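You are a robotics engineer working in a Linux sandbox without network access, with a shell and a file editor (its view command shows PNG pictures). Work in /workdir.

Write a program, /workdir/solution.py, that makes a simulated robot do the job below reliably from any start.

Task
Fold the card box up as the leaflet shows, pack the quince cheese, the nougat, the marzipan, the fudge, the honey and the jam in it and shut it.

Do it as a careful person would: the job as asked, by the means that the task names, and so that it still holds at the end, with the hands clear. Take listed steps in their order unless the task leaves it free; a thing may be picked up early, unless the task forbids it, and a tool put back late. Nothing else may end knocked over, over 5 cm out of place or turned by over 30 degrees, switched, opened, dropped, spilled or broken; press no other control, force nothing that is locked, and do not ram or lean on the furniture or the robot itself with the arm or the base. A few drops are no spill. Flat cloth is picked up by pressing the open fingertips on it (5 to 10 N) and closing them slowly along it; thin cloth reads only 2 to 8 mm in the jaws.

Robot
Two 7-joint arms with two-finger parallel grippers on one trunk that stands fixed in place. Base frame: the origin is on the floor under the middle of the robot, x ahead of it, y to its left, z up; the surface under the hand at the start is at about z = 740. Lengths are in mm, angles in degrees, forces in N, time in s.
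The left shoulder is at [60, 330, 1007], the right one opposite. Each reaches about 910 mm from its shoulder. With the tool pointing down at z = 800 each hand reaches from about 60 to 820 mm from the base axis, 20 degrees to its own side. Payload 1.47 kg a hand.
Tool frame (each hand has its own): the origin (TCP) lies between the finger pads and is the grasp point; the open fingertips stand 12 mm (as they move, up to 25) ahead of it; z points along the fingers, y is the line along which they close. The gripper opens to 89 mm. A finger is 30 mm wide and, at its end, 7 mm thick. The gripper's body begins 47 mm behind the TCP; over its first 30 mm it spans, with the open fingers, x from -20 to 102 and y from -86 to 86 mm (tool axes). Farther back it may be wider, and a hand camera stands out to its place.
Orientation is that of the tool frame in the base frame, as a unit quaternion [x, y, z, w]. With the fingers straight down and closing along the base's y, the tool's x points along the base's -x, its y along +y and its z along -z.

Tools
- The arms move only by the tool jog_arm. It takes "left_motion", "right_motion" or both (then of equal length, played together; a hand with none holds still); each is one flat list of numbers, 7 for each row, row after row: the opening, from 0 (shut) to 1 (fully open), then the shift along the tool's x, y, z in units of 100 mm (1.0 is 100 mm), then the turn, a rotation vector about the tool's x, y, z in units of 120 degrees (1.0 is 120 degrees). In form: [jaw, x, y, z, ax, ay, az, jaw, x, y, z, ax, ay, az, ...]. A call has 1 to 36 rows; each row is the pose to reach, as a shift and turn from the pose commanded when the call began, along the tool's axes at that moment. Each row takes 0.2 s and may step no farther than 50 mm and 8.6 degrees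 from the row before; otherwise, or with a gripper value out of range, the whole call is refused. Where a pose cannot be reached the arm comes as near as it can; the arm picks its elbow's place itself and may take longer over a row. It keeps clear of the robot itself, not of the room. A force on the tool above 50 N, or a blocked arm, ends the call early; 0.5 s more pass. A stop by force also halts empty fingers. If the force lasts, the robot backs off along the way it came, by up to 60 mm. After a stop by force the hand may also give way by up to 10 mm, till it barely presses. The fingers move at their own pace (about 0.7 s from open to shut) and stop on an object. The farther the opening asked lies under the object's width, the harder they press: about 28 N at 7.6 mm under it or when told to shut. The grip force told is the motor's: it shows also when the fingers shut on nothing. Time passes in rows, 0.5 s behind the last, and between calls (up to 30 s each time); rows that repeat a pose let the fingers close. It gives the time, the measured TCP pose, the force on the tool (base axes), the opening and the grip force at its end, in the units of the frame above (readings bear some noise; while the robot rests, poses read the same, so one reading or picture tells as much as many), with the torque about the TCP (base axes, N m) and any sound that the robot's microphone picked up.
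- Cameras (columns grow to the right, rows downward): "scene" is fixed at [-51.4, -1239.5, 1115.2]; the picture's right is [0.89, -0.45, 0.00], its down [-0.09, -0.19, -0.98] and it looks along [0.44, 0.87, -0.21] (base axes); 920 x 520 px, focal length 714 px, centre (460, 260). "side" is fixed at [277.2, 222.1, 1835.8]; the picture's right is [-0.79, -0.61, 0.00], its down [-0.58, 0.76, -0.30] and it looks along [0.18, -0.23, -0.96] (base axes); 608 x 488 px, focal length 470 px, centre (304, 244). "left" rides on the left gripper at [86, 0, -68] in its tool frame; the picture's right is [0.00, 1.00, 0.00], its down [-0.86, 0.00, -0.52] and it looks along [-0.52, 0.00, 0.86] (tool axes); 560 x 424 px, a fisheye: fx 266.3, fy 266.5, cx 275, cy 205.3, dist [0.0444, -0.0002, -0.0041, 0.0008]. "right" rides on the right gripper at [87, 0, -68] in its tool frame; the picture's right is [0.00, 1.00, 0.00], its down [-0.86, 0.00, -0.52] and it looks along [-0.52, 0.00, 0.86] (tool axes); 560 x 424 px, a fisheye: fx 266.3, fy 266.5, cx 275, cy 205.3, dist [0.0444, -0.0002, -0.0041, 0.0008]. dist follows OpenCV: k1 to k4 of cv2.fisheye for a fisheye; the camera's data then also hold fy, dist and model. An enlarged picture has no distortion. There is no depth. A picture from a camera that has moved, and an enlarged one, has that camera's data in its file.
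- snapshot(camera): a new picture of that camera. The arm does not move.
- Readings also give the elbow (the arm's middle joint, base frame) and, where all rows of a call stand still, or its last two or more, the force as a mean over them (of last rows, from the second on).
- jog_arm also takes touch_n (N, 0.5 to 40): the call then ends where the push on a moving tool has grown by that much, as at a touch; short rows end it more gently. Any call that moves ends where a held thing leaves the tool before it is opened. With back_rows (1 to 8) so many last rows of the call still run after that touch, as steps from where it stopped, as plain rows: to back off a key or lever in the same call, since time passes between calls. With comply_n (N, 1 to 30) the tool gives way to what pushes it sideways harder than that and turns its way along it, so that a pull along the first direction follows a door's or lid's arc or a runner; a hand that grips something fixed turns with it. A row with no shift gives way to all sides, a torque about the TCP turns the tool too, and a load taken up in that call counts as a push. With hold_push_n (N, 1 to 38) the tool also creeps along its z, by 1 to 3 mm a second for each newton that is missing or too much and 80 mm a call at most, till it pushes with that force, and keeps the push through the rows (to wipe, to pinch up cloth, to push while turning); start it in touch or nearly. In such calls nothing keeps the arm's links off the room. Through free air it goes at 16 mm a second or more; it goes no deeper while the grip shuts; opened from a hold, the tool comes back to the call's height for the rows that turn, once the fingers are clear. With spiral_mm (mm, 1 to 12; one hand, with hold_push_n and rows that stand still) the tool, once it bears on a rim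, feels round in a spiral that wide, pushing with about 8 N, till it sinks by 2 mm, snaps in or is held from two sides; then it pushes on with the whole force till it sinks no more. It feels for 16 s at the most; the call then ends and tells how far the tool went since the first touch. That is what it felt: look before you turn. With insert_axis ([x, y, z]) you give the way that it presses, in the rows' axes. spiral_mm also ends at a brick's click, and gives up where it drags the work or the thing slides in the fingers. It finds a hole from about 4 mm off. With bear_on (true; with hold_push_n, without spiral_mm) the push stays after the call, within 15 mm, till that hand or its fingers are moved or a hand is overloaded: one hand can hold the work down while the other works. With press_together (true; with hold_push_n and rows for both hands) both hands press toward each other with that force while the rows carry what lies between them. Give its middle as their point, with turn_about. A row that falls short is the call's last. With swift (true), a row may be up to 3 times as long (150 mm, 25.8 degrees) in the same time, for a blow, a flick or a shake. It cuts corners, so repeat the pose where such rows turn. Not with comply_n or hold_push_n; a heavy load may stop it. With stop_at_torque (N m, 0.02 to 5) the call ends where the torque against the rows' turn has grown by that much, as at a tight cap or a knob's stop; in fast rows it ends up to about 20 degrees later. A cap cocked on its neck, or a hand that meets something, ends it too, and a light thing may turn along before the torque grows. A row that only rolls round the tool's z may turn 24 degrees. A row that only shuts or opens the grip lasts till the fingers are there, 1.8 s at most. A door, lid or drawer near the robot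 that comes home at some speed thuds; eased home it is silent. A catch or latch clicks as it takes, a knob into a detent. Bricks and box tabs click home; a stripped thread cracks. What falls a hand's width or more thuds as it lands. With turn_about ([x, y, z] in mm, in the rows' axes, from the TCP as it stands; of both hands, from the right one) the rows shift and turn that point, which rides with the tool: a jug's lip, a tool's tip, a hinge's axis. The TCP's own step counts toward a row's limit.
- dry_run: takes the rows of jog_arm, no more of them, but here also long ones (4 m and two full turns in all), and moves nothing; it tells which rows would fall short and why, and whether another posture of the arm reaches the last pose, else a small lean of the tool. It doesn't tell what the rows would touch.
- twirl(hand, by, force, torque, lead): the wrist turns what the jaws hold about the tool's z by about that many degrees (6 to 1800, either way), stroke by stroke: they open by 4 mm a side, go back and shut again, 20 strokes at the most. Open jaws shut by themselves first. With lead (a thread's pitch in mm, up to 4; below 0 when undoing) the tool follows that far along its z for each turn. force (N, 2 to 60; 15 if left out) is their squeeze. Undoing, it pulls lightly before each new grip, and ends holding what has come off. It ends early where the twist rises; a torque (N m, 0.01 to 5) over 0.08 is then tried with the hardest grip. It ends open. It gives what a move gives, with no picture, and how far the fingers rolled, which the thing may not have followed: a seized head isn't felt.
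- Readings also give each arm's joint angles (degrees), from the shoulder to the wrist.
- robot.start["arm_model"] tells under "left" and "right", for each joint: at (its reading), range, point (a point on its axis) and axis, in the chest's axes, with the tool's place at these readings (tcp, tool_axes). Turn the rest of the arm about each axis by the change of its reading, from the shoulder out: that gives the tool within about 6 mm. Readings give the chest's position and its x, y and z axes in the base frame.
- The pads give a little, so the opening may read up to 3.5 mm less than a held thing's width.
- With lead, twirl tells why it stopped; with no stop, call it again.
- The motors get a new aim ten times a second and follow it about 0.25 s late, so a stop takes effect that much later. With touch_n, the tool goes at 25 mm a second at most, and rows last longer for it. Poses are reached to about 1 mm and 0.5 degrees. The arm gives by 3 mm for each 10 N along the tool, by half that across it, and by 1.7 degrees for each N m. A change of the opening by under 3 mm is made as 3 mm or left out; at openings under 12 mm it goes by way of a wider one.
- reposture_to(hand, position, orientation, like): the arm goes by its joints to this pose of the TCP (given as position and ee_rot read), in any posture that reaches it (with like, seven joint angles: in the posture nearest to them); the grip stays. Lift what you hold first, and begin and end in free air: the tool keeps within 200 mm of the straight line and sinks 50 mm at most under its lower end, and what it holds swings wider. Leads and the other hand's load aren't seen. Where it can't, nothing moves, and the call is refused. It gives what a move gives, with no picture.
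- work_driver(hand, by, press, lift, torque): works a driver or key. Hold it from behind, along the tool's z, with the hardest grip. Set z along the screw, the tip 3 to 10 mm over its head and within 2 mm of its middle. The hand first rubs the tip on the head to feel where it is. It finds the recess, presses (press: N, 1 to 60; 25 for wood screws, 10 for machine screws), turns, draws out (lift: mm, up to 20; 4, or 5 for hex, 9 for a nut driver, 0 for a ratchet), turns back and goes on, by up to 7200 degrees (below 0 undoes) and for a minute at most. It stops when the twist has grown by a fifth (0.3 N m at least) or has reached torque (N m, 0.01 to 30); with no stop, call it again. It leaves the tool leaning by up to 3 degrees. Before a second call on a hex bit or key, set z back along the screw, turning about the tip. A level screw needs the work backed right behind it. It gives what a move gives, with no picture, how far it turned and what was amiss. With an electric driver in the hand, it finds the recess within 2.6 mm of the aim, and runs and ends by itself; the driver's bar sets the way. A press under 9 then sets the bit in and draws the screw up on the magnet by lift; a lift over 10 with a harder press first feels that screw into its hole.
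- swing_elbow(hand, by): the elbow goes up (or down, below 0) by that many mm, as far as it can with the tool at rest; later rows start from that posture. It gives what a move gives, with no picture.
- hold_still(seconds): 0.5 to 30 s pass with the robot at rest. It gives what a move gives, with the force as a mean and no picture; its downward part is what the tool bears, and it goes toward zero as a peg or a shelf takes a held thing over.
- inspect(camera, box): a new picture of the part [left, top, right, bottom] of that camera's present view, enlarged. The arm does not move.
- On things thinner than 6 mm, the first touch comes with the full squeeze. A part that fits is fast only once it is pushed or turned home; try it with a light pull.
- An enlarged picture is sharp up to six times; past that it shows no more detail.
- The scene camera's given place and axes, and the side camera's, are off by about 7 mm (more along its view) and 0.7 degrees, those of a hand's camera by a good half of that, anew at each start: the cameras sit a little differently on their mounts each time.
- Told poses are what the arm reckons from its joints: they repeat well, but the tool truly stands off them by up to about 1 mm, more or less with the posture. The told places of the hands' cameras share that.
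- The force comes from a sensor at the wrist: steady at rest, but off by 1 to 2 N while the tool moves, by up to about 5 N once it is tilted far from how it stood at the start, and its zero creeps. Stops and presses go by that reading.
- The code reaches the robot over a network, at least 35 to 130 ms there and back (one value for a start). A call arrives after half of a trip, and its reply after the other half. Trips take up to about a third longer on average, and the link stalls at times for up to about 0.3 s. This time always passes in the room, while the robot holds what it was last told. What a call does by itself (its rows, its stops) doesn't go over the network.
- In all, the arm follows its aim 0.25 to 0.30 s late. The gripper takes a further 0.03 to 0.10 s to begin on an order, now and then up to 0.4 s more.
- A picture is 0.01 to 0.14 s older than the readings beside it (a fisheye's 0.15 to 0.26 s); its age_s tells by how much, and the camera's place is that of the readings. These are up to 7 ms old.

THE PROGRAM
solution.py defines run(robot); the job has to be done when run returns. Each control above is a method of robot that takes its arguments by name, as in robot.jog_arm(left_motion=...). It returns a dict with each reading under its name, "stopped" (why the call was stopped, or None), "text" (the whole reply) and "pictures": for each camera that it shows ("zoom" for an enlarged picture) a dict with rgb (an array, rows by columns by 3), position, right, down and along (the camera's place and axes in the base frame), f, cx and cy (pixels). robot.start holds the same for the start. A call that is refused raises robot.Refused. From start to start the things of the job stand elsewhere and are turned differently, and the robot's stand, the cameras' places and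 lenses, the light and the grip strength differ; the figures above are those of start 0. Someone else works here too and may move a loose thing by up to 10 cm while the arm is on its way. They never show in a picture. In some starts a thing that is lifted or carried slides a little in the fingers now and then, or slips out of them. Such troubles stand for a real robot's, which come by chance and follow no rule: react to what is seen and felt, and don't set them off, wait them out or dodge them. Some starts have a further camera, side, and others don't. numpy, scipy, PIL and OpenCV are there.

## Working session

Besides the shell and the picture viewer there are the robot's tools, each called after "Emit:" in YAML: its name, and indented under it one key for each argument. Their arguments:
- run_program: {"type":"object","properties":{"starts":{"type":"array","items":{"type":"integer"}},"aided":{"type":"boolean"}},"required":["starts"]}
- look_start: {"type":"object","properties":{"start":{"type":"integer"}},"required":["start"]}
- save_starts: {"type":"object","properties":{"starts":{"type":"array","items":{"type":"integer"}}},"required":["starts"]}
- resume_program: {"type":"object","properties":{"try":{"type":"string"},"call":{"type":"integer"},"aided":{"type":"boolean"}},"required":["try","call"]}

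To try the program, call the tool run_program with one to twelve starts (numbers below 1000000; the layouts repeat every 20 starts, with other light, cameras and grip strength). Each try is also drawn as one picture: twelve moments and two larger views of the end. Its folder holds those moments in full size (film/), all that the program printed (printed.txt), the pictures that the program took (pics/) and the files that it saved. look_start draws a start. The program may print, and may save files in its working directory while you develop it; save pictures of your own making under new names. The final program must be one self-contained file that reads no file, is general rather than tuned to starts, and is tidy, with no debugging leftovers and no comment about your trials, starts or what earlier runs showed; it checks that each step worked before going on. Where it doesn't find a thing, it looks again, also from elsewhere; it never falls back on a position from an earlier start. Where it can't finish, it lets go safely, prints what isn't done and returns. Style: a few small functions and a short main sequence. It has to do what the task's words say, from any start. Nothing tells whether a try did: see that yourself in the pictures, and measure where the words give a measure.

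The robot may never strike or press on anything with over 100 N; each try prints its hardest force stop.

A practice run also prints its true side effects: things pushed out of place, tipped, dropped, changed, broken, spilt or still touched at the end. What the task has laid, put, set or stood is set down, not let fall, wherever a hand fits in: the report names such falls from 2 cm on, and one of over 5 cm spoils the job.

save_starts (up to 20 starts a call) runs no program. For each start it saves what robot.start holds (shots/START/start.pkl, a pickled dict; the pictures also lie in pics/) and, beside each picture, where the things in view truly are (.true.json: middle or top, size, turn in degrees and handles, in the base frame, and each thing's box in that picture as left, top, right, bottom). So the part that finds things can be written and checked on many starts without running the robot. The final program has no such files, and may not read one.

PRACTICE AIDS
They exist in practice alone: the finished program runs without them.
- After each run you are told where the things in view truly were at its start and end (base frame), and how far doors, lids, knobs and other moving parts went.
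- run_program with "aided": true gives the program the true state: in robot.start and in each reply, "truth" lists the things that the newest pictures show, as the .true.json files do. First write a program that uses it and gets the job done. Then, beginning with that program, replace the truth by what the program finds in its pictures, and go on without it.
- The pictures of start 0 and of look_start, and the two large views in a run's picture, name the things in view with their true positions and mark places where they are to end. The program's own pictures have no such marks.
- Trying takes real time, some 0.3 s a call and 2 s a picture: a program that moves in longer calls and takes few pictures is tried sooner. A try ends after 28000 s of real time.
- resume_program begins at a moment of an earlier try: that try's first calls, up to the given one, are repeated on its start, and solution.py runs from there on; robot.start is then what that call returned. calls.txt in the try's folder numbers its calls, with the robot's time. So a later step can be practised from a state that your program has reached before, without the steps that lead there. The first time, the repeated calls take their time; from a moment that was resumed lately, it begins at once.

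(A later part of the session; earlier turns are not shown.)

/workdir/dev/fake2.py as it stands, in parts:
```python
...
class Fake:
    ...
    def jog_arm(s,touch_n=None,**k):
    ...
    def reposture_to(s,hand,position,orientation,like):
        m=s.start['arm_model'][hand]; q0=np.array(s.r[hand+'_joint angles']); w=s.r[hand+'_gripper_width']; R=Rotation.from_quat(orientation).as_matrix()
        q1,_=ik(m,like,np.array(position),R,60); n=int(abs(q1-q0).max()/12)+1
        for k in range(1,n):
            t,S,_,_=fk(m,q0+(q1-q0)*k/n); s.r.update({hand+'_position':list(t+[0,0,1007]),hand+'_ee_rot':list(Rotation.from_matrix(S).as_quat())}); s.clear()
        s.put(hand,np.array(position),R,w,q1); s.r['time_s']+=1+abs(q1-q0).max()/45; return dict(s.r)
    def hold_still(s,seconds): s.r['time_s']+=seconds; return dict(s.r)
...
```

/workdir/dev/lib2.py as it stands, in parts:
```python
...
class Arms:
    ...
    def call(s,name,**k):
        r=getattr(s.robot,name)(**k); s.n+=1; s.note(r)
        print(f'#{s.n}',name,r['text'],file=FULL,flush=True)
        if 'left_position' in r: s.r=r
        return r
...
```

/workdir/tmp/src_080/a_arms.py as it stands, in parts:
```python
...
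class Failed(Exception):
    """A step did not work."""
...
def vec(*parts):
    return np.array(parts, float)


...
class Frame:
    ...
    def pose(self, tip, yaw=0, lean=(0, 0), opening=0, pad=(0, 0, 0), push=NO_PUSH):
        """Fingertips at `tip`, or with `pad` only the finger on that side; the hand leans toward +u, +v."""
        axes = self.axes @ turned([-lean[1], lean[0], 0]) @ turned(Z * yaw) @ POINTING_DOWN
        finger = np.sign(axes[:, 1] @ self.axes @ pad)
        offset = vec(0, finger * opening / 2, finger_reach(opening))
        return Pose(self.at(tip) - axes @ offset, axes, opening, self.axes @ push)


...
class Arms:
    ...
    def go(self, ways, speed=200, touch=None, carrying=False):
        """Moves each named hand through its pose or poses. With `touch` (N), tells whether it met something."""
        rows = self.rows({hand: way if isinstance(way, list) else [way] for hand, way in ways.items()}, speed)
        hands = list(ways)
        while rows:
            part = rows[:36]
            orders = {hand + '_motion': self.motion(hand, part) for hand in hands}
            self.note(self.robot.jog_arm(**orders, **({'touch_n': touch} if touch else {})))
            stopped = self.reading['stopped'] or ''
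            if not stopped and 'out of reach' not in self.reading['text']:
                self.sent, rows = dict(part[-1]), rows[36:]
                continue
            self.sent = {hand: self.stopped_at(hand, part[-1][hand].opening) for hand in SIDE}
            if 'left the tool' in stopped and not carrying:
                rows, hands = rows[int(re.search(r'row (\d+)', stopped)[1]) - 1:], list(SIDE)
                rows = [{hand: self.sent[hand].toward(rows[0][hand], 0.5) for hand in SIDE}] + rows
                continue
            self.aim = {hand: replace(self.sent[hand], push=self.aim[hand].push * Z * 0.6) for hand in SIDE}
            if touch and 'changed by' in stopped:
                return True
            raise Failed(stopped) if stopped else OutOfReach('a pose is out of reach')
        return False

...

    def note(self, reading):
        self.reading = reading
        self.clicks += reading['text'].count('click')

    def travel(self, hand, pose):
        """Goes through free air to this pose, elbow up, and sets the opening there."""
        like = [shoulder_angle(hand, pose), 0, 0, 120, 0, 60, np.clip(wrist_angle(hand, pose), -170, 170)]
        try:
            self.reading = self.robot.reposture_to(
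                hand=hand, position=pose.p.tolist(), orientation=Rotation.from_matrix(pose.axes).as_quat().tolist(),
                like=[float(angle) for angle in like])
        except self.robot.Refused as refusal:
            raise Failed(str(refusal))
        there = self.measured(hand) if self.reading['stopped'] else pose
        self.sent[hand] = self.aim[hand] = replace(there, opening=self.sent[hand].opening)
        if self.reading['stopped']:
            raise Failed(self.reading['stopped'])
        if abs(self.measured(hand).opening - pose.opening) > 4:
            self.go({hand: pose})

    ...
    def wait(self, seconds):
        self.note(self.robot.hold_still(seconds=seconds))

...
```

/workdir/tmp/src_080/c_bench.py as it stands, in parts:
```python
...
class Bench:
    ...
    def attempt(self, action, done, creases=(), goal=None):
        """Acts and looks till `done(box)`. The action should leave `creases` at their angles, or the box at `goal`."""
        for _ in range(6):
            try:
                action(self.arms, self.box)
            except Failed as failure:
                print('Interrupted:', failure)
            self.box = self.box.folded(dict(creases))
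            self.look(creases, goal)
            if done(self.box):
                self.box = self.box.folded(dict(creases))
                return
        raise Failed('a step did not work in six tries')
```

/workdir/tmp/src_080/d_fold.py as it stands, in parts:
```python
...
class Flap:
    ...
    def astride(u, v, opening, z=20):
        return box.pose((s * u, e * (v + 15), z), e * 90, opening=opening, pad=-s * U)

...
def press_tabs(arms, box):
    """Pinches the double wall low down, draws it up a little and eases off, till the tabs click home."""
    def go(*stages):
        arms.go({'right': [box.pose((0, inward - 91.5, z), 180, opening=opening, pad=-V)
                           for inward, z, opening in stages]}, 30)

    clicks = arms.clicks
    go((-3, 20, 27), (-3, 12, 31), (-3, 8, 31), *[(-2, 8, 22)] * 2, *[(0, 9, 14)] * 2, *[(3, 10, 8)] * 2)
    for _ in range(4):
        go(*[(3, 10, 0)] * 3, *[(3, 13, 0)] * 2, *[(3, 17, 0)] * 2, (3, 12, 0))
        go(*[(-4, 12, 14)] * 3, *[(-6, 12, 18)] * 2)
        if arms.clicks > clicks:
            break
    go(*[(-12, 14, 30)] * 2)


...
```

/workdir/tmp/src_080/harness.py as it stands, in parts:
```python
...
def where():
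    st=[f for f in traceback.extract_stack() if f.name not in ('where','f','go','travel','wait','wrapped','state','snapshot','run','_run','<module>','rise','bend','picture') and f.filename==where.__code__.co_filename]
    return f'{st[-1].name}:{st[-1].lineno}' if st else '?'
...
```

View /workdir/runs/080_start98/film.png

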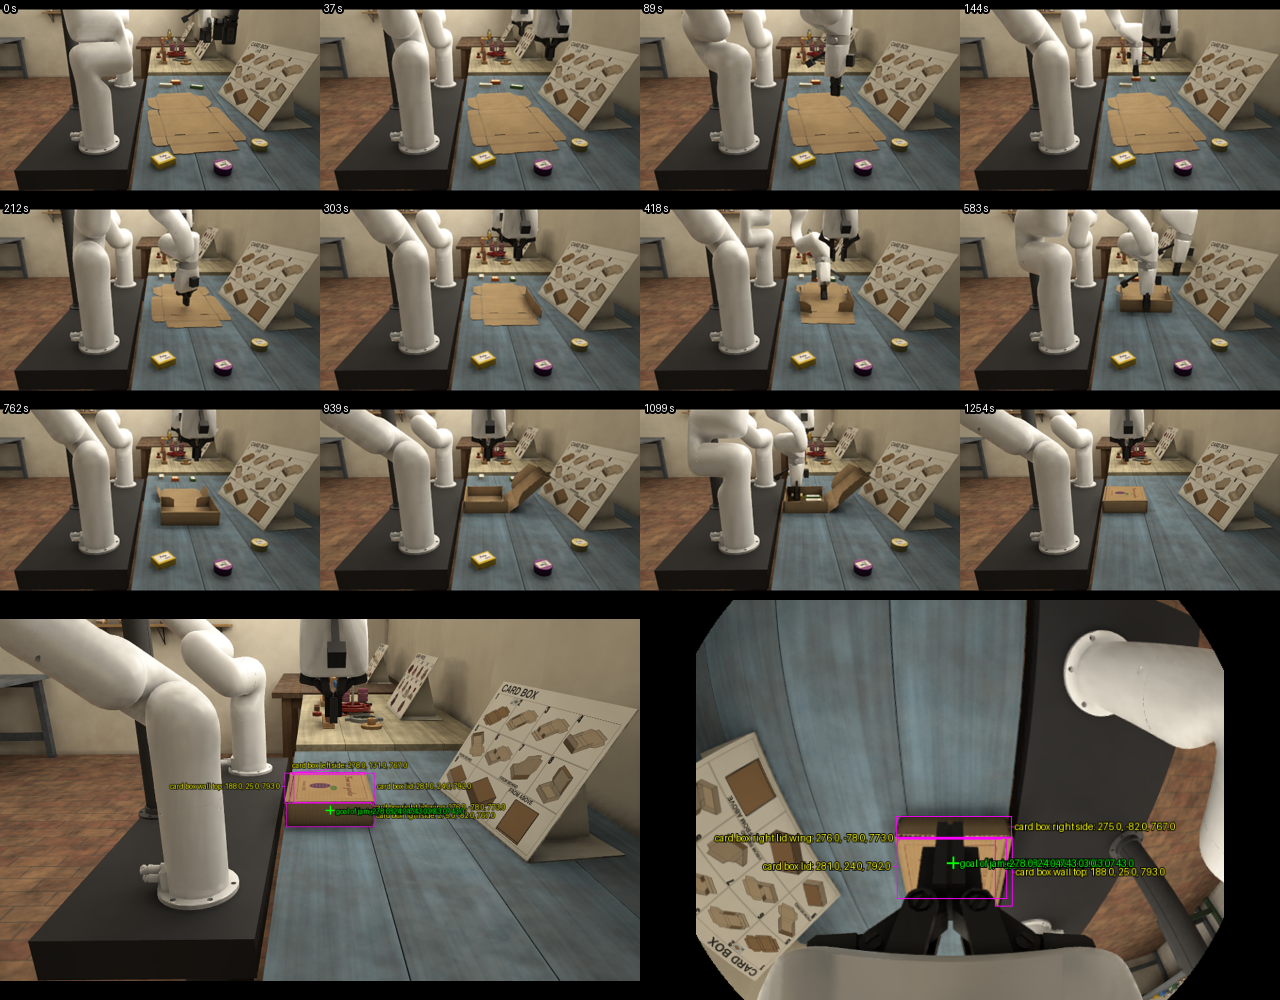

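```bash
cd /workdir; for r in runs/080_*; do echo "== $r"; awk '/^LOOK/{n++} /fold_ear:(868|870|871|872)/{print}' $r/log.txt | sed -n '5,7p' | cut -c1-170; done; grep -E "^#210" -A12 runs/080_start98/full.txt | cut -c1-300
```

```text
== runs/080_start80
#210 t393 fold_ear:868 | (496,-4)y3 Lfe=85 Ls=74 | L:F(-0,-1,28)w0 R:w38 
#211 t394 fold_ear:870 | (496,-4)y3 Lfe=149 Ls=87 | L:F(-0,-1,28)w0 R:w22 
#212 t397 fold_ear:871 W | (496,-4)y3  | L:F(-0,-1,28)w0 R:w22 
== runs/080_start81
#182 t345 fold_ear:868 | (433,-3)y0 Lfe=84 Ls=74 | L:F(-1,-1,30)w0 R:w38 
#183 t347 fold_ear:870 | (433,-3)y0 Lfe=147 Ls=87 | L:F(-1,-0,30)w0 R:w22 
#184 t349 fold_ear:871 W | (433,-3)y0  | L:F(-2,-1,29)w0 R:w22 
== runs/080_start84
#185 t363 fold_ear:868 | (411,-1)y2 Lfe=83 Ls=74 | L:F(-3,-1,28)w0 R:w38 
#186 t366 fold_ear:870 | (411,-1)y2 Lfe=147 Ls=86 | L:F(-3,-1,28)w0 R:w22 
#187 t368 fold_ear:871 W | (411,-1)y2  | L:F(-3,-1,28)w0 R:w22 
== runs/080_start85
#212 t411 fold_ear:868 | (439,1)y3 Lfe=85 Ls=75 | L:F(-0,-0,28)w0 R:w38 
#213 t413 fold_ear:870 | (436,11)y-1 Lfe=99 Ls=90 | L:e(1,8,-0)F(-2,13,31)w0 R:e(-4,-10,-2)F(-5,-21,7)w23 
#214 t416 fold_ear:871 W | (436,11)y-1  | L:e(1,9,-0)F(-2,13,31)w0 R:e(-4,-10,-2)F(-5,-20,6)w23 
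== runs/080_start86
#188 t361 fold_ear:868 | (453,-1)y0 Lfe=85 Ls=73 | L:F(-1,-1,30)w0 R:w38 
#189 t363 fold_ear:870 | (453,-1)y0 Lfe=148 Ls=87 | L:F(-1,-1,30)w0 R:w22 
#190 t365 fold_ear:871 W | (453,-1)y0  | L:F(-1,-0,30)w0 R:w22 
== runs/080_start89
#210 t404 fold_ear:868 | (444,5)y-2 Lfe=85 Ls=74 | L:F(0,-0,29)w0 R:w38 
#211 t406 fold_ear:870 | (444,5)y-2 Lfe=148 Ls=87 | L:F(0,-0,29)w0 R:w22 
#212 t408 fold_ear:871 W | (444,5)y-2  | L:F(0,-0,29)w0 R:w22 
== runs/080_start91
#160 t308 fold_ear:868 | (428,3)y0 Lfe=87 Ls=75 | L:F(0,-1,26)w0 R:w38 
#161 t310 fold_ear:870 | (428,3)y0 Lfe=148 Ls=88 | L:F(-0,-1,26)w0 R:w22 
#162 t313 fold_ear:871 W | (428,3)y0  | L:F(-0,-1,26)w0 R:w22 
== runs/080_start92
#195 t387 fold_ear:868 | (438,-7)y1 Lfe=85 Ls=74 | L:F(1,-2,28)w0 R:w38 
#196 t389 fold_ear:870 | (438,-7)y1 Lfe=147 Ls=88 | L:F(0,-2,28)w0 R:F(-0,-1,-0)w22 
#197 t391 fold_ear:871 W | (438,-7)y1  | L:F(1,-2,28)w0 R:w22 
== runs/080_start95
#223 t440 fold_ear:868 | (416,0)y3 Lfe=86 Ls=73 | L:F(-0,-1,29)w0 R:w38 
#224 t441 fold_ear:870 | (413,10)y-1 Lfe=100 Ls=91 | L:e(1,8,-0)F(-1,12,32)w0 R:e(-5,-11,-2)F(-5,-21,6)w23 
#225 t444 fold_ear:871 W | (413,10)y-1  | L:e(1,9,-0)F(-1,12,33)w0 R:e(-5,-10,-2)F(-5,-20,6)w23 
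== runs/080_start96
#196 t375 fold_ear:868 | (408,0)y1 Lfe=85 Ls=72 | L:F(0,-2,29)w0 R:w38 
#197 t376 fold_ear:870 | (405,9)y-3 Lfe=99 Ls=91 | L:e(1,8,-0)F(-2,12,34)w0 R:e(-4,-11,-2)F(-5,-23,8)w23 
#198 t379 fold_ear:871 W | (405,9)y-3  | L:e(1,8,-0)F(-1,12,34)w0 R:e(-4,-10,-2)F(-5,-21,8)w23 
== runs/080_start98
#209 t411 fold_ear:868 | (371,-2)y1 Lfe=87 Ls=74 | L:F(-0,-2,27)w0 R:w38 
#210 t412 fold_ear:870 | (371,12)y-3 Ls=89 | L:e(1,0,2)F(1,1,3)w0 R:w22 stopped in row 5 (left hand): the force on the tool passed its limit a
#229 t443 fold_ear:868 | (371,12)y-3 Lfe=88 Ls=74 | L:F(0,0,29)w0 R:w38 
== runs/080_start99
#209 t408 fold_ear:868 | (499,-3)y3 Lfe=84 Ls=75 | L:F(-1,-1,30)w0 R:w38 
#210 t410 fold_ear:870 | (498,7)y-1 Lfe=98 Ls=90 | L:e(2,8,-0)F(-1,11,32)w0 R:e(-2,-11,-0)F(-5,-22,9)w24 
#211 t412 fold_ear:871 W | (498,7)y-1  | L:e(2,8,-0)F(-1,11,32)w0 R:e(-2,-10,-0)F(-5,-21,8)w24 
#210 jog_arm time_s: 412.4
left_position: [372.1, 79.0, 766.3]
left_ee_rot: [0.969, 0.006, 0.006, 0.246]
left_ft_force: [0.6, 1.1, 3.4]
left_wrist_torque: [-0.04, 0.16, -0.09]
left_gripper_width: 0.0
left_gripper_force: 22.7
left_joint angles: [58.3, 9.7, -23.4, 147.6, 80.3, 26.5, -38.2]
left_elbow: [129.0, 258.1, 1288.1]
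right_position: [270.7, -91.6, 782.2]
right_ee_rot: [0.7, 0.715, -0.008, -0.001]
right_ft_force: [0.2, 0.0, 0.1]
right_wrist_torque: [-0.11, 0.04, 0.0]
```

```bash
cd /workdir; ls runs/080_start98/z_*; sed -n 860,875p runs/080_start98/solution.py; grep -E "fold_ear:(868|870|871|872)" runs/080_start98/log.txt | cut -c1-170
```

```text
runs/080_start98/z_068_print.png
runs/080_start98/z_211_print.png
runs/080_start98/z_498_print.png
runs/080_start98/z_630_print.png
        return box.pose(tip, e * (90 - s * (90 - max(angle, 0))), -8 * inward[:2])

    def astride(u, v, opening, z=20):
        return box.pose((s * u, e * (v + 15), z), e * 90, opening=opening, pad=-s * U)

    u, v = vec(106.5, 88) + vec(*cos_sin(angle)) @ [[1.5, 34], [-34, 1.5]]
    arms.travel(hand, sweep(-35, 46, 110))
    arms.go({hand: sweep(-35, 46)})
    arms.go({hand: [sweep(-10, 46), sweep(15, 46), sweep(35, 44), sweep(60, 36), sweep(80, 28, 9),
                    astride(82, 93, 10, 14), astride(84, 93, 25, 18), *[astride(84, 93, 38)] * 3]}, 80)
    arms.go({hand: [astride(86, 80, 38), astride(86, 78, 26), astride(88, 62, 23), astride(u, v, 110 - u)]}, 80)
    arms.wait(seconds)
    arms.go({hand: [astride(86, 70, 25), astride(86, 88, 25), astride(86, 112, 25), astride(86, 112, 25, 110)]}, 80)
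    arms.go({hand: [astride(86, 112, 0, 110)] * 2})


#189 t372 fold_ear:868 | (371,-2)y1 Rfe=86 Rs=75 | L:F(0,-1,27)w0 R:w37 
#190 t373 fold_ear:870 | (371,-2)y1 Rfe=147 Rs=88 | L:F(0,-1,27)w0 R:w22 
#191 t376 fold_ear:871 W | (371,-2)y1  | L:F(0,-1,27)w0 R:w22 
#192 t379 fold_ear:872 | (371,-2)y1 Rfe=83 Rs=86 | L:F(1,-1,26)w0 R:w25 
#209 t411 fold_ear:868 | (371,-2)y1 Lfe=87 Ls=74 | L:F(-0,-2,27)w0 R:w38 
#210 t412 fold_ear:870 | (371,12)y-3 Ls=89 | L:e(1,0,2)F(1,1,3)w0 R:w22 stopped in row 5 (left hand): the force on the tool passed its limit a
#229 t443 fold_ear:868 | (371,12)y-3 Lfe=88 Ls=74 | L:F(0,0,29)w0 R:w38 
#230 t445 fold_ear:870 | (371,12)y-3 Lfe=148 Ls=88 | L:F(-0,0,29)w0 R:w22 
#231 t448 fold_ear:871 W | (371,12)y-3  | L:F(-0,0,28)w0 R:w22 
#232 t451 fold_ear:872 | (371,12)y-3 Lfe=84 Ls=86 | L:F(-0,0,28)w0 R:w25 
#305 t589 fold_ear:868 | (369,15)y-4 Rbe=85 | L:F(1,2,-0)w38 R:F(0,0,13)w10 
#306 t591 fold_ear:870 | (369,15)y-4 Rbe=164 | L:w14 R:F(1,-1,14)w10 
#307 t599 fold_ear:871 W | (370,15)y-4  | L:w14 R:F(1,-1,13)w10 
#308 t602 fold_ear:872 | (370,15)y-4 Rbe=98 | L:w25 R:F(1,-1,13)w10 
#324 t639 fold_ear:868 | (370,15)y-4 Lbe=86 | L:w37 R:F(1,0,13)w10 
#325 t641 fold_ear:870 | (370,15)y-4 Lbe=167 | L:F(2,0,0)w14 R:F(1,-0,13)w10 
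#326 t650 fold_ear:871 W | (370,15)y-4 wt=84 | L:F(2,1,0)w14 R:F(1,-0,11)w10 
#327 t653 fold_ear:872 | (370,15)y-4 Lbe=99 | L:w25 R:e(-0,-1,-1)F(1,-0,11)w10 
```

```bash
cd /workdir; grep -E "roll_front|press_tabs|lift:8" runs/080_start84/log.txt | sed -n '7,40p' | cut -c1-190; echo; grep -E "roll_front|press_tabs" runs/080_start81/log.txt | cut -c1-190; echo; for s in 99 80 92; do grep -E "shut_lid|press_lid" runs/080_start$s/log.txt | tail -n +3 | cut -c1-190; echo; done
```

```text
#232 t441 lift:821 | (410,0)y1 fw=0 iw=4 wt=87 | L:F(-2,10,34)w0 R:e(0,5,0)F(1,-11,1)w89 
#233 t444 lift:830 | (410,0)y1 fw=65 iw=3 Lfe=85 Rfe=85 wt=70 | L:F(-1,2,33)w0 R:e(0,2,1)F(2,-6,3)w88 
#234 t447 roll_front:916 | (410,0)y1 fw=85 Lfe=91 Rfe=90 wt=61 | L:F(-2,1,33)w0 R:e(0,2,2)F(-3,-5,2)w69 
#235 t448 roll_front:921 | (410,0)y1 Lfe=89 Rfe=89 | L:F(-2,0,33)w0 R:F(-2,-6,2)w55 
#236 t449 roll_front:921 | (410,0)y1 iw=6 Rfe=90 wt=68 | L:F(-2,1,33)w0 R:F(-2,-4,2)w48 
#237 t450 roll_front:921 | (410,0)y1 iw=7 Lfe=92 wt=79 | L:F(-2,0,33)w0 R:F(-1,-3,4)w42 
#239 t453 roll_front:921 | (410,0)y1 wt=95 | L:F(-3,2,34)w0 R:e(-1,1,-2)F(-1,-2,4)w38 
#240 t454 roll_front:921 | (410,0)y1 fw=87 iw=32 Lfe=90 wt=92 | L:F(-2,2,33)w0 R:e(-1,2,2)F(-4,-2,11)w30 
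#241 t455 roll_front:921 | (410,0)y1 fw=89 iw=57 wt=98 | L:F(-2,2,33)w0 R:e(1,2,3)F(-1,-1,10)w20 
#242 t458 press_tabs:932 | (410,0)y1 iw=64 wt=96 | L:F(-3,2,34)w0 R:e(1,4,-0)F(1,7,-0)w25 
#243 t460 press_tabs:934 | (409,-3)y1  | L:e(-0,-2,-0)F(-2,-2,32)w0 R:e(-0,5,-1)F(0,10,-3)w24 
#244 t462 press_tabs:935 | (409,-3)y1 iw=66 wt=94 | L:e(-0,-2,-0)F(-2,-2,31)w0 R:e(-0,5,-2)F(1,9,-5)w24 
#245 t464 press_tabs:934 | (409,-3)y1 iw=75 wt=88 | L:e(-0,-3,-0)F(-2,-3,31)w0 R:e(-0,4,-1)F(1,7,-1)w22 
#246 t466 press_tabs:935 | (409,-4)y1 iw=76 | L:e(-0,-3,-0)F(-2,-3,31)w0 R:e(-0,3,-1)F(1,6,-2)w22 
#247 t468 press_tabs:934 | (409,-4)y1 iw=86 wt=81 | L:e(0,-3,-0)F(-2,-3,31)w0 R:e(-0,2,-0)F(0,4,-1)w19 
#248 t471 press_tabs:935 | (409,-4)y1  | L:e(0,-3,-0)F(-2,-3,31)w0 R:e(-0,2,-1)F(0,5,-1)w19 
#249 t473 press_tabs:934 | (409,-4)y1 iw=97 wt=74 | L:e(0,-3,-0)F(-2,-3,31)w0 R:F(-1,1,1)w16 
#250 t475 press_tabs:935 | (409,-4)y1  | L:e(0,-3,-0)F(-2,-3,31)w0 R:w18 
#251 t476 press_tabs:938 | (409,-4)y1  | L:e(0,-3,-0)F(-2,-3,31)w0 R:w30 
#269 t502 roll_front:915 | (409,-3)y1 fw=73 iw=52 Lfe=88 Rfe=88 wt=60 | L:F(0,0,32)w0 R:e(0,2,1)F(-0,-2,-1)w86 
#270 t505 roll_front:916 | (409,-3)y1 fw=85 | L:F(-1,2,33)w0 R:e(0,2,1)F(-3,-5,3)w69 
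#271 t506 roll_front:921 | (409,-3)y1  | L:F(-0,-0,32)w0 R:F(-2,-4,2)w55 
#272 t507 roll_front:921 | (409,-3)y1  | L:F(0,-0,31)w0 R:e(-1,1,-0)F(-3,-4,2)w49 
#273 t508 roll_front:921 | (409,-3)y1  | L:F(-1,-0,32)w0 R:e(-1,1,-2)F(-1,-3,2)w44 
#274 t509 roll_front:921 | (409,-3)y1  | L:F(-0,-0,32)w0 R:e(-1,0,-2)F(-2,-3,2)w38 
#275 t510 roll_front:921 | (409,-3)y1 fw=87 iw=64 Lfe=89 Rfe=89 wt=69 | L:F(0,-0,32)w0 R:F(-0,-1,3)w28 
#277 t513 roll_front:921 | (409,-3)y1 iw=78 wt=85 | L:F(-2,0,33)w0 R:F(0,0,3)w18 
#278 t516 press_tabs:932 | (409,-3)y1 fw=89 iw=94 wt=76 | L:F(-2,0,33)w0 R:e(-0,1,-2)F(1,3,-1)w17 
#279 t518 press_tabs:934 | (409,-3)y1 iw=108 wt=72 | L:F(-2,-0,33)w0 R:e(-0,1,-2)F(2,4,-6)w9 
#280 t521 press_tabs:935 | (409,-3)y1 iw=98 wt=81 | L:F(-2,-0,32)w0 R:w18  heard: click, click
#281 t522 press_tabs:938 | (409,-3)y1  | L:F(-2,-0,32)w0 R:w30 
#348 t672 lift:821 | (405,-109)y0  | L:e(-3,1,-1)F(18,0,0)w64 R:F(-14,-2,30)w0 
#349 t675 lift:830 | (405,-109)y0 Rw=71 | L:e(3,1,4)F(8,2,9)w62 R:F(-6,-2,31)w0 
#370 t706 lift:821 | (405,-109)y0  | L:e(3,0,-1)F(-15,-0,-1)w64 R:F(10,-1,29)w0 D29 

#231 t430 roll_front:916 | (432,-2)y0 fw=86 Lfe=92 Rfe=92 wt=63 | L:F(0,2,32)w0 R:e(-0,2,1)F(-1,-2,1)w69 
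#232 t431 roll_front:921 | (432,-2)y0 fw=85 Lfe=90 Rfe=90 | L:F(0,2,32)w0 R:F(-1,-2,1)w55 
#233 t432 roll_front:921 | (432,-2)y0 iw=6 wt=68 | L:F(1,2,32)w0 R:F(0,-1,2)w49 
#235 t435 roll_front:921 | (432,-2)y0 wt=83 | L:F(-0,0,35)w0 R:e(-1,0,-1)F(-1,-2,2)w44 
#237 t438 roll_front:921 | (432,-1)y0 iw=9 wt=95 | L:e(-0,1,-0)F(-1,2,33)w0 R:e(-1,1,-2)F(-1,-1,4)w37 
#238 t439 roll_front:921 | (432,-1)y0 fw=86 iw=32 wt=90 | L:e(-0,1,-0)F(-1,2,34)w0 R:e(-1,2,3)F(-4,-2,12)w30 
#239 t440 roll_front:921 | (432,-1)y0 fw=89 iw=57 wt=98 | L:e(-0,1,-0)F(-2,2,34)w0 R:e(1,2,4)F(-2,-1,12)w19 
#240 t442 press_tabs:932 | (432,-1)y0 iw=84 wt=82 | L:F(-2,2,34)w0 R:e(1,3,0)F(3,3,0)w20 
#241 t445 press_tabs:934 | (431,-2)y-1 iw=109 wt=72 | L:F(-1,0,33)w0 R:e(1,1,-1)F(3,2,-2)w9 
#242 t447 press_tabs:935 | (431,-2)y-1 iw=97 wt=82 | L:F(-2,1,34)w0 R:w18  heard: click, click
#243 t448 press_tabs:938 | (431,-2)y-1  | L:F(-2,1,33)w0 R:w30 

#593 t1176 shut_lid:1322 | (449,21)y-91  | L:w56 R:F(-1,0,-1)w55 
#594 t1178 shut_lid:1323 | (449,21)y-91  | L:w56 R:F(-1,1,-1)w55 
#595 t1182 shut_lid:1324 | (451,21)y-91 TILT3 bw=80 Lw=101 lid=9 Rw=97 | L:e(1,3,-0)F(1,4,-1)w36 R:e(0,-3,-0)F(-1,-5,-2)w36 
#596 t1185 shut_lid:1326 | (438,20)y-91 Lw=99 lid=67 Rw=100 | L:e(0,3,0)F(1,4,0)w42 R:e(0,-3,0)F(-1,-5,-0)w40 
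#597 t1186 shut_lid:1328 | (438,20)y-91 Lw=88 Rw=89 | L:w66 R:w66 
#598 t1189 shut_lid:1329 | (438,20)y-91 lid=88 | L:w74 R:w74 
#599 t1190 shut_lid:1330 | (438,20)y-91  | L:w74 R:w74 
#610 t1210 press_lid:1342 T | (438,20)y-91  | L:w0 R:w0 
#611 t1215 press_lid:1343 | (438,20)y-91  | L:w0 R:F(-0,0,1)w0 

#555 t1069 shut_lid:1322 | (443,22)y-91  | L:w55 R:w55 
#556 t1071 shut_lid:1323 | (443,22)y-91  | L:w55 R:w55 
#557 t1074 shut_lid:1324 | (445,22)y-91 TILT1 Lw=98 lid=10 Rw=103 | L:e(1,3,-0)F(-0,4,-1)w36 R:e(1,-3,0)F(1,-6,0)w36 
#558 t1078 shut_lid:1326 | (438,22)y-90 lid=67 | L:e(-0,3,-0)F(-0,5,1)w42 R:e(-1,-3,-0)F(-1,-5,1)w42 
#559 t1079 shut_lid:1328 | (438,22)y-91 Lw=87 lid=64 Rw=88 | L:w66 R:w66 
#560 t1082 shut_lid:1329 | (438,22)y-90 lid=89 | L:w76 R:F(-0,-1,2)w74 
#561 t1083 shut_lid:1330 | (438,22)y-90  | L:w76 R:w74 
#572 t1103 press_lid:1342 T | (438,22)y-90  | L:w0 R:w0 
#573 t1108 press_lid:1343 | (438,22)y-90  | L:w0 R:F(-0,-1,2)w0 

#539 t1098 shut_lid:1322 | (363,22)y-91  | L:w56 R:w55 
#540 t1100 shut_lid:1323 | (363,22)y-91  | L:w56 R:F(-0,-2,0)w55 
#541 t1103 shut_lid:1324 | (363,22)y-91 TILT2 bw=79 Lw=100 lid=9 Rw=100 | L:e(0,3,1)F(0,6,-1)w38 R:e(0,-2,0)F(0,-6,-0)w38 
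#542 t1107 shut_lid:1326 | (355,23)y-91 Lw=104 lid=68 Rw=105 | L:e(-1,2,1)F(-2,6,1)w40 R:e(0,-2,0)F(0,-7,-0)w40 
#543 t1108 shut_lid:1328 | (355,23)y-91 Lw=87 Rw=88 | L:w66 R:w67 
#544 t1110 shut_lid:1329 | (355,23)y-91 lid=89 | L:F(-0,2,2)w74 R:F(-1,-1,1)w74 
#545 t1112 shut_lid:1330 | (355,23)y-91  | L:w74 R:w74 
#556 t1133 press_lid:1342 T | (355,23)y-91  | L:w0 R:w0 
#557 t1138 press_lid:1343 | (355,23)y-91  | L:w0 R:F(-0,0,2)w0 
```

```bash
cd /workdir; grep -E "fold_ear:(868|870|872)" runs/080_start96/log.txt | tail -6 | cut -c1-170; python3 - <<'E'
def sub(f,a,b):
    s=open(f).read(); assert s.count(a)==1,(f,a,s.count(a)); open(f,'w').write(s.replace(a,b))
sub('src/d_fold.py',"""*[astride(84, 93, 38)] * 3]}, 80)
    arms.go({hand: [astride(86, 80, 38), astride(86, 78, 26), astride(88, 62, 23), astride(u, v, 110 - u)]}, 80)
""","""*[astride(84, 93, 50)] * 3]}, 80)
    arms.go({hand: [astride(86, 80, 50), astride(86, 78, 38), *[astride(86, 78, 26)] * 2,
                    astride(88, 62, 23), astride(u, v, 110 - u)]}, 80)
""")
sub('src/d_fold.py',"""    for _ in range(4):
        go(*[(3, 10, 0)]""","""    for _ in range(6):
        go(*[(3, 10, 0)]""")
sub('src/a_arms.py',"""            self.note(self.robot.jog_arm(**orders, **({'touch_n': touch} if touch else {})))
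""","""            self.call(self.robot.jog_arm, **orders, **({'touch_n': touch} if touch else {}))
""")
sub('src/a_arms.py',"""    def note(self, reading):
        self.reading = reading
        self.clicks += reading['text'].count('click')
""","""    def call(self, control, **arguments):
        try:
            self.reading = control(**arguments)
        except self.robot.Refused as refusal:
            raise Failed(str(refusal))
        self.clicks += self.reading['text'].count('click')
""")
sub('src/a_arms.py',"""        try:
            self.reading = self.robot.reposture_to(
                hand=hand, position=pose.p.tolist(), orientation=Rotation.from_matrix(pose.axes).as_quat().tolist(),
                like=[float(angle) for angle in like])
        except self.robot.Refused as refusal:
            raise Failed(str(refusal))
""","""        self.call(self.robot.reposture_to, hand=hand, position=pose.p.tolist(),
                  orientation=Rotation.from_matrix(pose.axes).as_quat().tolist(), like=vec(*like).tolist())
""")
sub('src/a_arms.py',"self.note(self.robot.hold_still(seconds=seconds))","self.call(self.robot.hold_still, seconds=seconds)")
sub('src/harness.py',"'rise','bend','picture')","'rise','bend','picture','call')")
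E
grep -n "\.note(" src/*.py; dev/mk dev; awk 'length>120' src/[a-e]_*.py; grep -h -o "heard: .*" runs/080_*/log.txt | sort | uniq -c
```

```text
#271 t505 fold_ear:868 | (405,7)y-3 Rbe=83 | L:w38 R:F(0,0,14)w10 
#272 t506 fold_ear:870 | (404,7)y-3 Rbe=161 | L:w14 R:F(-0,-0,14)w10 
#274 t518 fold_ear:872 | (404,7)y-3 Rbe=96 | L:w25 R:F(1,1,12)w10 
#290 t552 fold_ear:868 | (404,5)y-3 Lbe=83 | L:w38 R:F(1,0,11)w10 
#291 t554 fold_ear:870 | (404,5)y-3 Lbe=162 | L:w14 R:e(1,-1,-1)F(1,-0,13)w10 
#293 t565 fold_ear:872 | (403,5)y-3 Lbe=96 | L:w25 R:e(0,-1,-2)F(2,-0,12)w10 
     12 heard: click, click
```

Emit:
run_program:
  starts: [105,115,116,118,119,102,103,107,108,110,113,117]
  aided: true

```text
start 105: the program ran to its end; ended at 1167 s after 601 calls; force stops 0; side effects: none; picture: runs/081_start105/film.png
truly, at the start (base frame, mm): card box middle [450.0, 12.0, 741.0], turned 14.0 degrees; quince cheese middle [478.0, 502.0, 750.0], turned -139.0 degrees; card box inside top [450.0, 14.0, 743.0], turned 14.0 degrees; nougat middle [647.0, 376.0, 749.0], turned -75.0 degrees; marzipan middle [287.0, 434.0, 749.0], turned 157.0 degrees; fudge middle [286.0, -250.0, 750.0], turned 86.0 degrees; honey middle [523.0, -245.0, 751.0], turned 121.0 degrees; jam middle [352.0, -273.0, 751.0], turned -8.0 degrees; card box lid flap middle [370.0, 339.0, 741.0], turned to 0.0 degrees (shut 90.0, open 0.0); card box lid middle [396.0, 235.0, 741.0], turned to 0.0 degrees (shut 90.0, open 0.0); card box right lid wing middle [513.0, 267.0, 741.0], turned to 0.0 degrees (shut 90.0, open 0.0); card box front wall middle [478.0, -102.0, 741.0], turned to -0.0 degrees (shut 90.0, open 0.0); card box wall top middle [485.0, -130.0, 741.0], turned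 to -0.0 degrees (shut 90.0, open 0.0); card box inner wall middle [492.0, -158.0, 741.0], turned to -0.0 degrees (shut 90.0, open 0.0); card box left front ear middle [350.0, -134.0, 741.0], turned to -0.0 degrees (shut 90.0, open 0.0); card box back wall middle [422.0, 126.0, 741.0], turned to -0.0 degrees (shut 90.0, open 0.0)
truly, at the end (base frame, mm): card box middle [392.0, 22.0, 741.0], turned -91.0 degrees; quince cheese middle [437.0, -30.0, 753.0], turned -1.0 degrees; card box inside top [393.0, 22.0, 743.0], turned -91.0 degrees; nougat middle [433.0, 27.0, 752.0], turned 89.0 degrees; marzipan middle [435.0, 77.0, 752.0], turned 89.0 degrees; fudge middle [356.0, 84.0, 753.0], turned 179.0 degrees; honey middle [354.0, 19.0, 754.0], turned 146.0 degrees; jam middle [353.0, -38.0, 754.0], turned -83.0 degrees; card box left lid wing middle [395.0, 124.0, 772.0], turned to 87.9 degrees (shut 90.0, open 0.0); card box left side middle [394.0, 128.0, 767.0], turned to 89.5 degrees (shut 90.0, open 0.0); card box right lid wing middle [390.0, -81.0, 772.0], turned to 87.9 degrees (shut 90.0, open 0.0); card box right side middle [389.0, -85.0, 767.0], turned to 89.7 degrees (shut 90.0, open 0.0); card box left front ear middle [305.0, 101.0, 767.0], turned to 89.6 degrees (shut 90.0, open 0.0); card box left back ear middle [478.0, 98.0, 767.0], turned to 97.5 degrees (shut 90.0, open 0.0); card box lid middle [396.0, 22.0, 792.0], turned to 89.5 degrees (shut 90.0, open 0.0); card box right back ear middle [474.0, -58.0, 767.0], turned to 98.0 degrees (shut 90.0, open 0.0)
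truly, parts that move: card box lid flap turns from 90 (shut) to 0 (open) degrees: 0 at the start, 0 to 163.9 on the way, 97 at the end; card box lid turns from 90 (shut) to 0 (open) degrees: 0 at the start, -0.9 to 89.5 on the way, 89.5 at the end; card box right lid wing turns from 90 (shut) to 0 (open) degrees: 0 at the start, 0 to 113.7 on the way, 87.9 at the end; card box front wall turns from 90 (shut) to 0 (open) degrees: -0 at the start, -0 to 90.3 on the way, 89.4 at the end; card box wall top turns from 90 (shut) to 0 (open) degrees: -0 at the start, -0 to 115.8 on the way, 87.8 at the end; card box inner wall turns from 90 (shut) to 0 (open) degrees: -0 at the start, -0 to 108.6 on the way, 91.3 at the end; card box left front ear turns from 90 (shut) to 0 (open) degrees: -0 at the start, -24.9 to 146 on the way, 89.6 at the end; card box back wall turns from 90 (shut) to 0 (open) degrees: -0 at the start, -0.1 to 79.9 on the way, 79.9 at the end
Interrupted: stopped in row 35 (left hand): the held thing left the tool; the commanded pose is now the measured one
The box is folded, packed and shut.

start 115: the program ran to its end; ended at 1132 s after 575 calls; force stops 0; side effects: none; picture: runs/081_start115/film.png
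truly, at the start (base frame, mm): card box middle [449.0, -31.0, 741.0], turned 27.0 degrees; quince cheese middle [394.0, 385.0, 750.0], turned -39.0 degrees; card box inside top [449.0, -29.0, 743.0], turned 27.0 degrees; nougat middle [633.0, 298.0, 749.0], turned -1.0 degrees; marzipan middle [645.0, 45.0, 749.0], turned 27.0 degrees; fudge middle [544.0, -414.0, 750.0], turned 51.0 degrees; honey middle [373.0, -487.0, 751.0], turned -94.0 degrees; jam middle [686.0, -271.0, 751.0], turned -165.0 degrees; card box left front ear middle [385.0, -195.0, 741.0], turned to -0.0 degrees (shut 90.0, open 0.0); card box inner wall middle [529.0, -186.0, 741.0], turned to -0.0 degrees (shut 90.0, open 0.0); card box wall top middle [516.0, -161.0, 741.0], turned to -0.0 degrees (shut 90.0, open 0.0); card box front wall middle [503.0, -135.0, 741.0], turned to -0.0 degrees (shut 90.0, open 0.0); card box back wall middle [396.0, 74.0, 741.0], turned to -0.0 degrees (shut 90.0, open 0.0); card box right back ear middle [514.0, 133.0, 741.0], turned to 0.0 degrees (shut 90.0, open 0.0); card box right lid wing middle [452.0, 232.0, 741.0], turned to 0.0 degrees (shut 90.0, open 0.0); card box lid middle [345.0, 174.0, 741.0], turned to -0.0 degrees (shut 90.0, open 0.0)
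truly, at the end (base frame, mm): card box middle [395.0, 25.0, 741.0], turned -91.0 degrees; quince cheese middle [441.0, -24.0, 753.0], turned 180.0 degrees; card box inside top [397.0, 25.0, 743.0], turned -91.0 degrees; marzipan middle [436.0, 82.0, 752.0], turned -91.0 degrees; honey middle [359.0, 24.0, 754.0], turned -5.0 degrees; jam middle [359.0, -33.0, 754.0], turned 136.0 degrees; card box left lid wing middle [398.0, 128.0, 772.0], turned to 87.8 degrees (shut 90.0, open 0.0); card box left side middle [397.0, 132.0, 767.0], turned to 89.2 degrees (shut 90.0, open 0.0); card box right lid wing middle [395.0, -78.0, 772.0], turned to 87.8 degrees (shut 90.0, open 0.0); card box right side middle [394.0, -82.0, 767.0], turned to 89.3 degrees (shut 90.0, open 0.0); card box left back ear middle [481.0, 103.0, 767.0], turned to 96.2 degrees (shut 90.0, open 0.0); card box left front ear middle [308.0, 104.0, 767.0], turned to 89.6 degrees (shut 90.0, open 0.0); card box lid middle [400.0, 25.0, 792.0], turned to 89.5 degrees (shut 90.0, open 0.0); card box wall top middle [307.0, 26.0, 793.0], turned to 88.3 degrees (shut 90.0, open 0.0); card box right front ear middle [306.0, -52.0, 767.0], turned to 89.6 degrees (shut 90.0, open 0.0); card box lid flap middle [316.0, 26.0, 771.0], turned to 96.5 degrees (shut 90.0, open 0.0)
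truly, parts that move: card box left front ear turns from 90 (shut) to 0 (open) degrees: -0 at the start, -26.5 to 147.6 on the way, 89.6 at the end; card box inner wall turns from 90 (shut) to 0 (open) degrees: -0 at the start, -0 to 108.1 on the way, 90.9 at the end; card box wall top turns from 90 (shut) to 0 (open) degrees: -0 at the start, -0 to 118.3 on the way, 88.3 at the end; card box front wall turns from 90 (shut) to 0 (open) degrees: -0 at the start, -0 to 90.4 on the way, 89.4 at the end; card box back wall turns from 90 (shut) to 0 (open) degrees: -0 at the start, -0.3 to 79.9 on the way, 79.9 at the end; card box right back ear turns from 90 (shut) to 0 (open) degrees: 0 at the start, -26.4 to 160.6 on the way, 95.1 at the end; card box right lid wing turns from 90 (shut) to 0 (open) degrees: 0 at the start, 0 to 118 on the way, 87.8 at the end; card box lid turns from 90 (shut) to 0 (open) degrees: -0 at the start, -0.8 to 89.5 on the way, 89.5 at the end
The box is folded, packed and shut.

start 116: the program ran to its end; ended at 1138 s after 558 calls; force stops 0; side effects: none; picture: runs/081_start116/film.png
truly, at the start (base frame, mm): card box middle [523.0, -107.0, 741.0], turned 6.0 degrees; quince cheese middle [755.0, 218.0, 750.0], turned -86.0 degrees; card box inside top [523.0, -105.0, 743.0], turned 6.0 degrees; nougat middle [393.0, 361.0, 749.0], turned 132.0 degrees; marzipan middle [504.0, 400.0, 749.0], turned 144.0 degrees; fudge middle [411.0, -488.0, 750.0], turned 74.0 degrees; honey middle [470.0, -367.0, 751.0], turned -79.0 degrees; jam middle [570.0, -417.0, 751.0], turned 9.0 degrees; card box inner wall middle [542.0, -280.0, 741.0], turned to -0.0 degrees (shut 90.0, open 0.0); card box left front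 ear middle [405.0, -238.0, 741.0], turned to -0.0 degrees (shut 90.0, open 0.0); card box wall top middle [539.0, -252.0, 741.0], turned to -0.0 degrees (shut 90.0, open 0.0); card box front wall middle [536.0, -224.0, 741.0], turned to -0.0 degrees (shut 90.0, open 0.0); card box lid middle [497.0, 121.0, 741.0], turned to 0.0 degrees (shut 90.0, open 0.0); card box left lid wing middle [376.0, 111.0, 741.0], turned to 0.0 degrees (shut 90.0, open 0.0); card box left side middle [391.0, -122.0, 741.0], turned to 0.0 degrees (shut 90.0, open 0.0); card box back wall middle [510.0, 10.0, 741.0], turned to -0.0 degrees (shut 90.0, open 0.0)
truly, at the end (base frame, mm): card box middle [395.0, 20.0, 741.0], turned -91.0 degrees; quince cheese middle [439.0, -32.0, 753.0], turned -1.0 degrees; card box inside top [397.0, 20.0, 743.0], turned -91.0 degrees; nougat middle [437.0, 25.0, 752.0], turned 89.0 degrees; marzipan middle [436.0, 75.0, 752.0], turned 89.0 degrees; fudge middle [358.0, 82.0, 753.0], turned 179.0 degrees; honey middle [358.0, 17.0, 754.0], turned -5.0 degrees; card box left lid wing middle [398.0, 122.0, 773.0], turned to 87.8 degrees (shut 90.0, open 0.0); card box left side middle [397.0, 126.0, 767.0], turned to 89.2 degrees (shut 90.0, open 0.0); card box right lid wing middle [394.0, -83.0, 773.0], turned to 88.0 degrees (shut 90.0, open 0.0); card box right side middle [393.0, -87.0, 767.0], turned to 90.0 degrees (shut 90.0, open 0.0); card box left back ear middle [481.0, 97.0, 767.0], turned to 98.0 degrees (shut 90.0, open 0.0); card box left front ear middle [308.0, 99.0, 767.0], turned to 89.6 degrees (shut 90.0, open 0.0); card box lid middle [400.0, 20.0, 793.0], turned to 89.3 degrees (shut 90.0, open 0.0); card box right back ear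 middle [479.0, -60.0, 767.0], turned to 95.5 degrees (shut 90.0, open 0.0); card box right front ear middle [305.0, -56.0, 767.0], turned to 89.6 degrees (shut 90.0, open 0.0)
truly, parts that move: card box inner wall turns from 90 (shut) to 0 (open) degrees: -0 at the start, -0 to 108.4 on the way, 89.2 at the end; card box left front ear turns from 90 (shut) to 0 (open) degrees: -0 at the start, -19.9 to 146.7 on the way, 89.6 at the end; card box wall top turns from 90 (shut) to 0 (open) degrees: -0 at the start, -0 to 115 on the way, 90 at the end; card box front wall turns from 90 (shut) to 0 (open) degrees: -0 at the start, -0 to 90.3 on the way, 89.4 at the end; card box lid turns from 90 (shut) to 0 (open) degrees: 0 at the start, -1.1 to 89.3 on the way, 89.3 at the end; card box left lid wing turns from 90 (shut) to 0 (open) degrees: 0 at the start, 0 to 109.8 on the way, 87.8 at the end; card box left side turns from 90 (shut) to 0 (open) degrees: 0 at the start, 0 to 143.4 on the way, 89.2 at the end; card box back wall turns from 90 (shut) to 0 (open) degrees: -0 at the start, -0.2 to 80.3 on the way, 80.3 at the end
The box is folded, packed and shut.

start 118: the program ran to its end; ended at 635 s after 329 calls; force stops 1, the hardest at 50 N; side effects: none; picture: runs/081_start118/film.png
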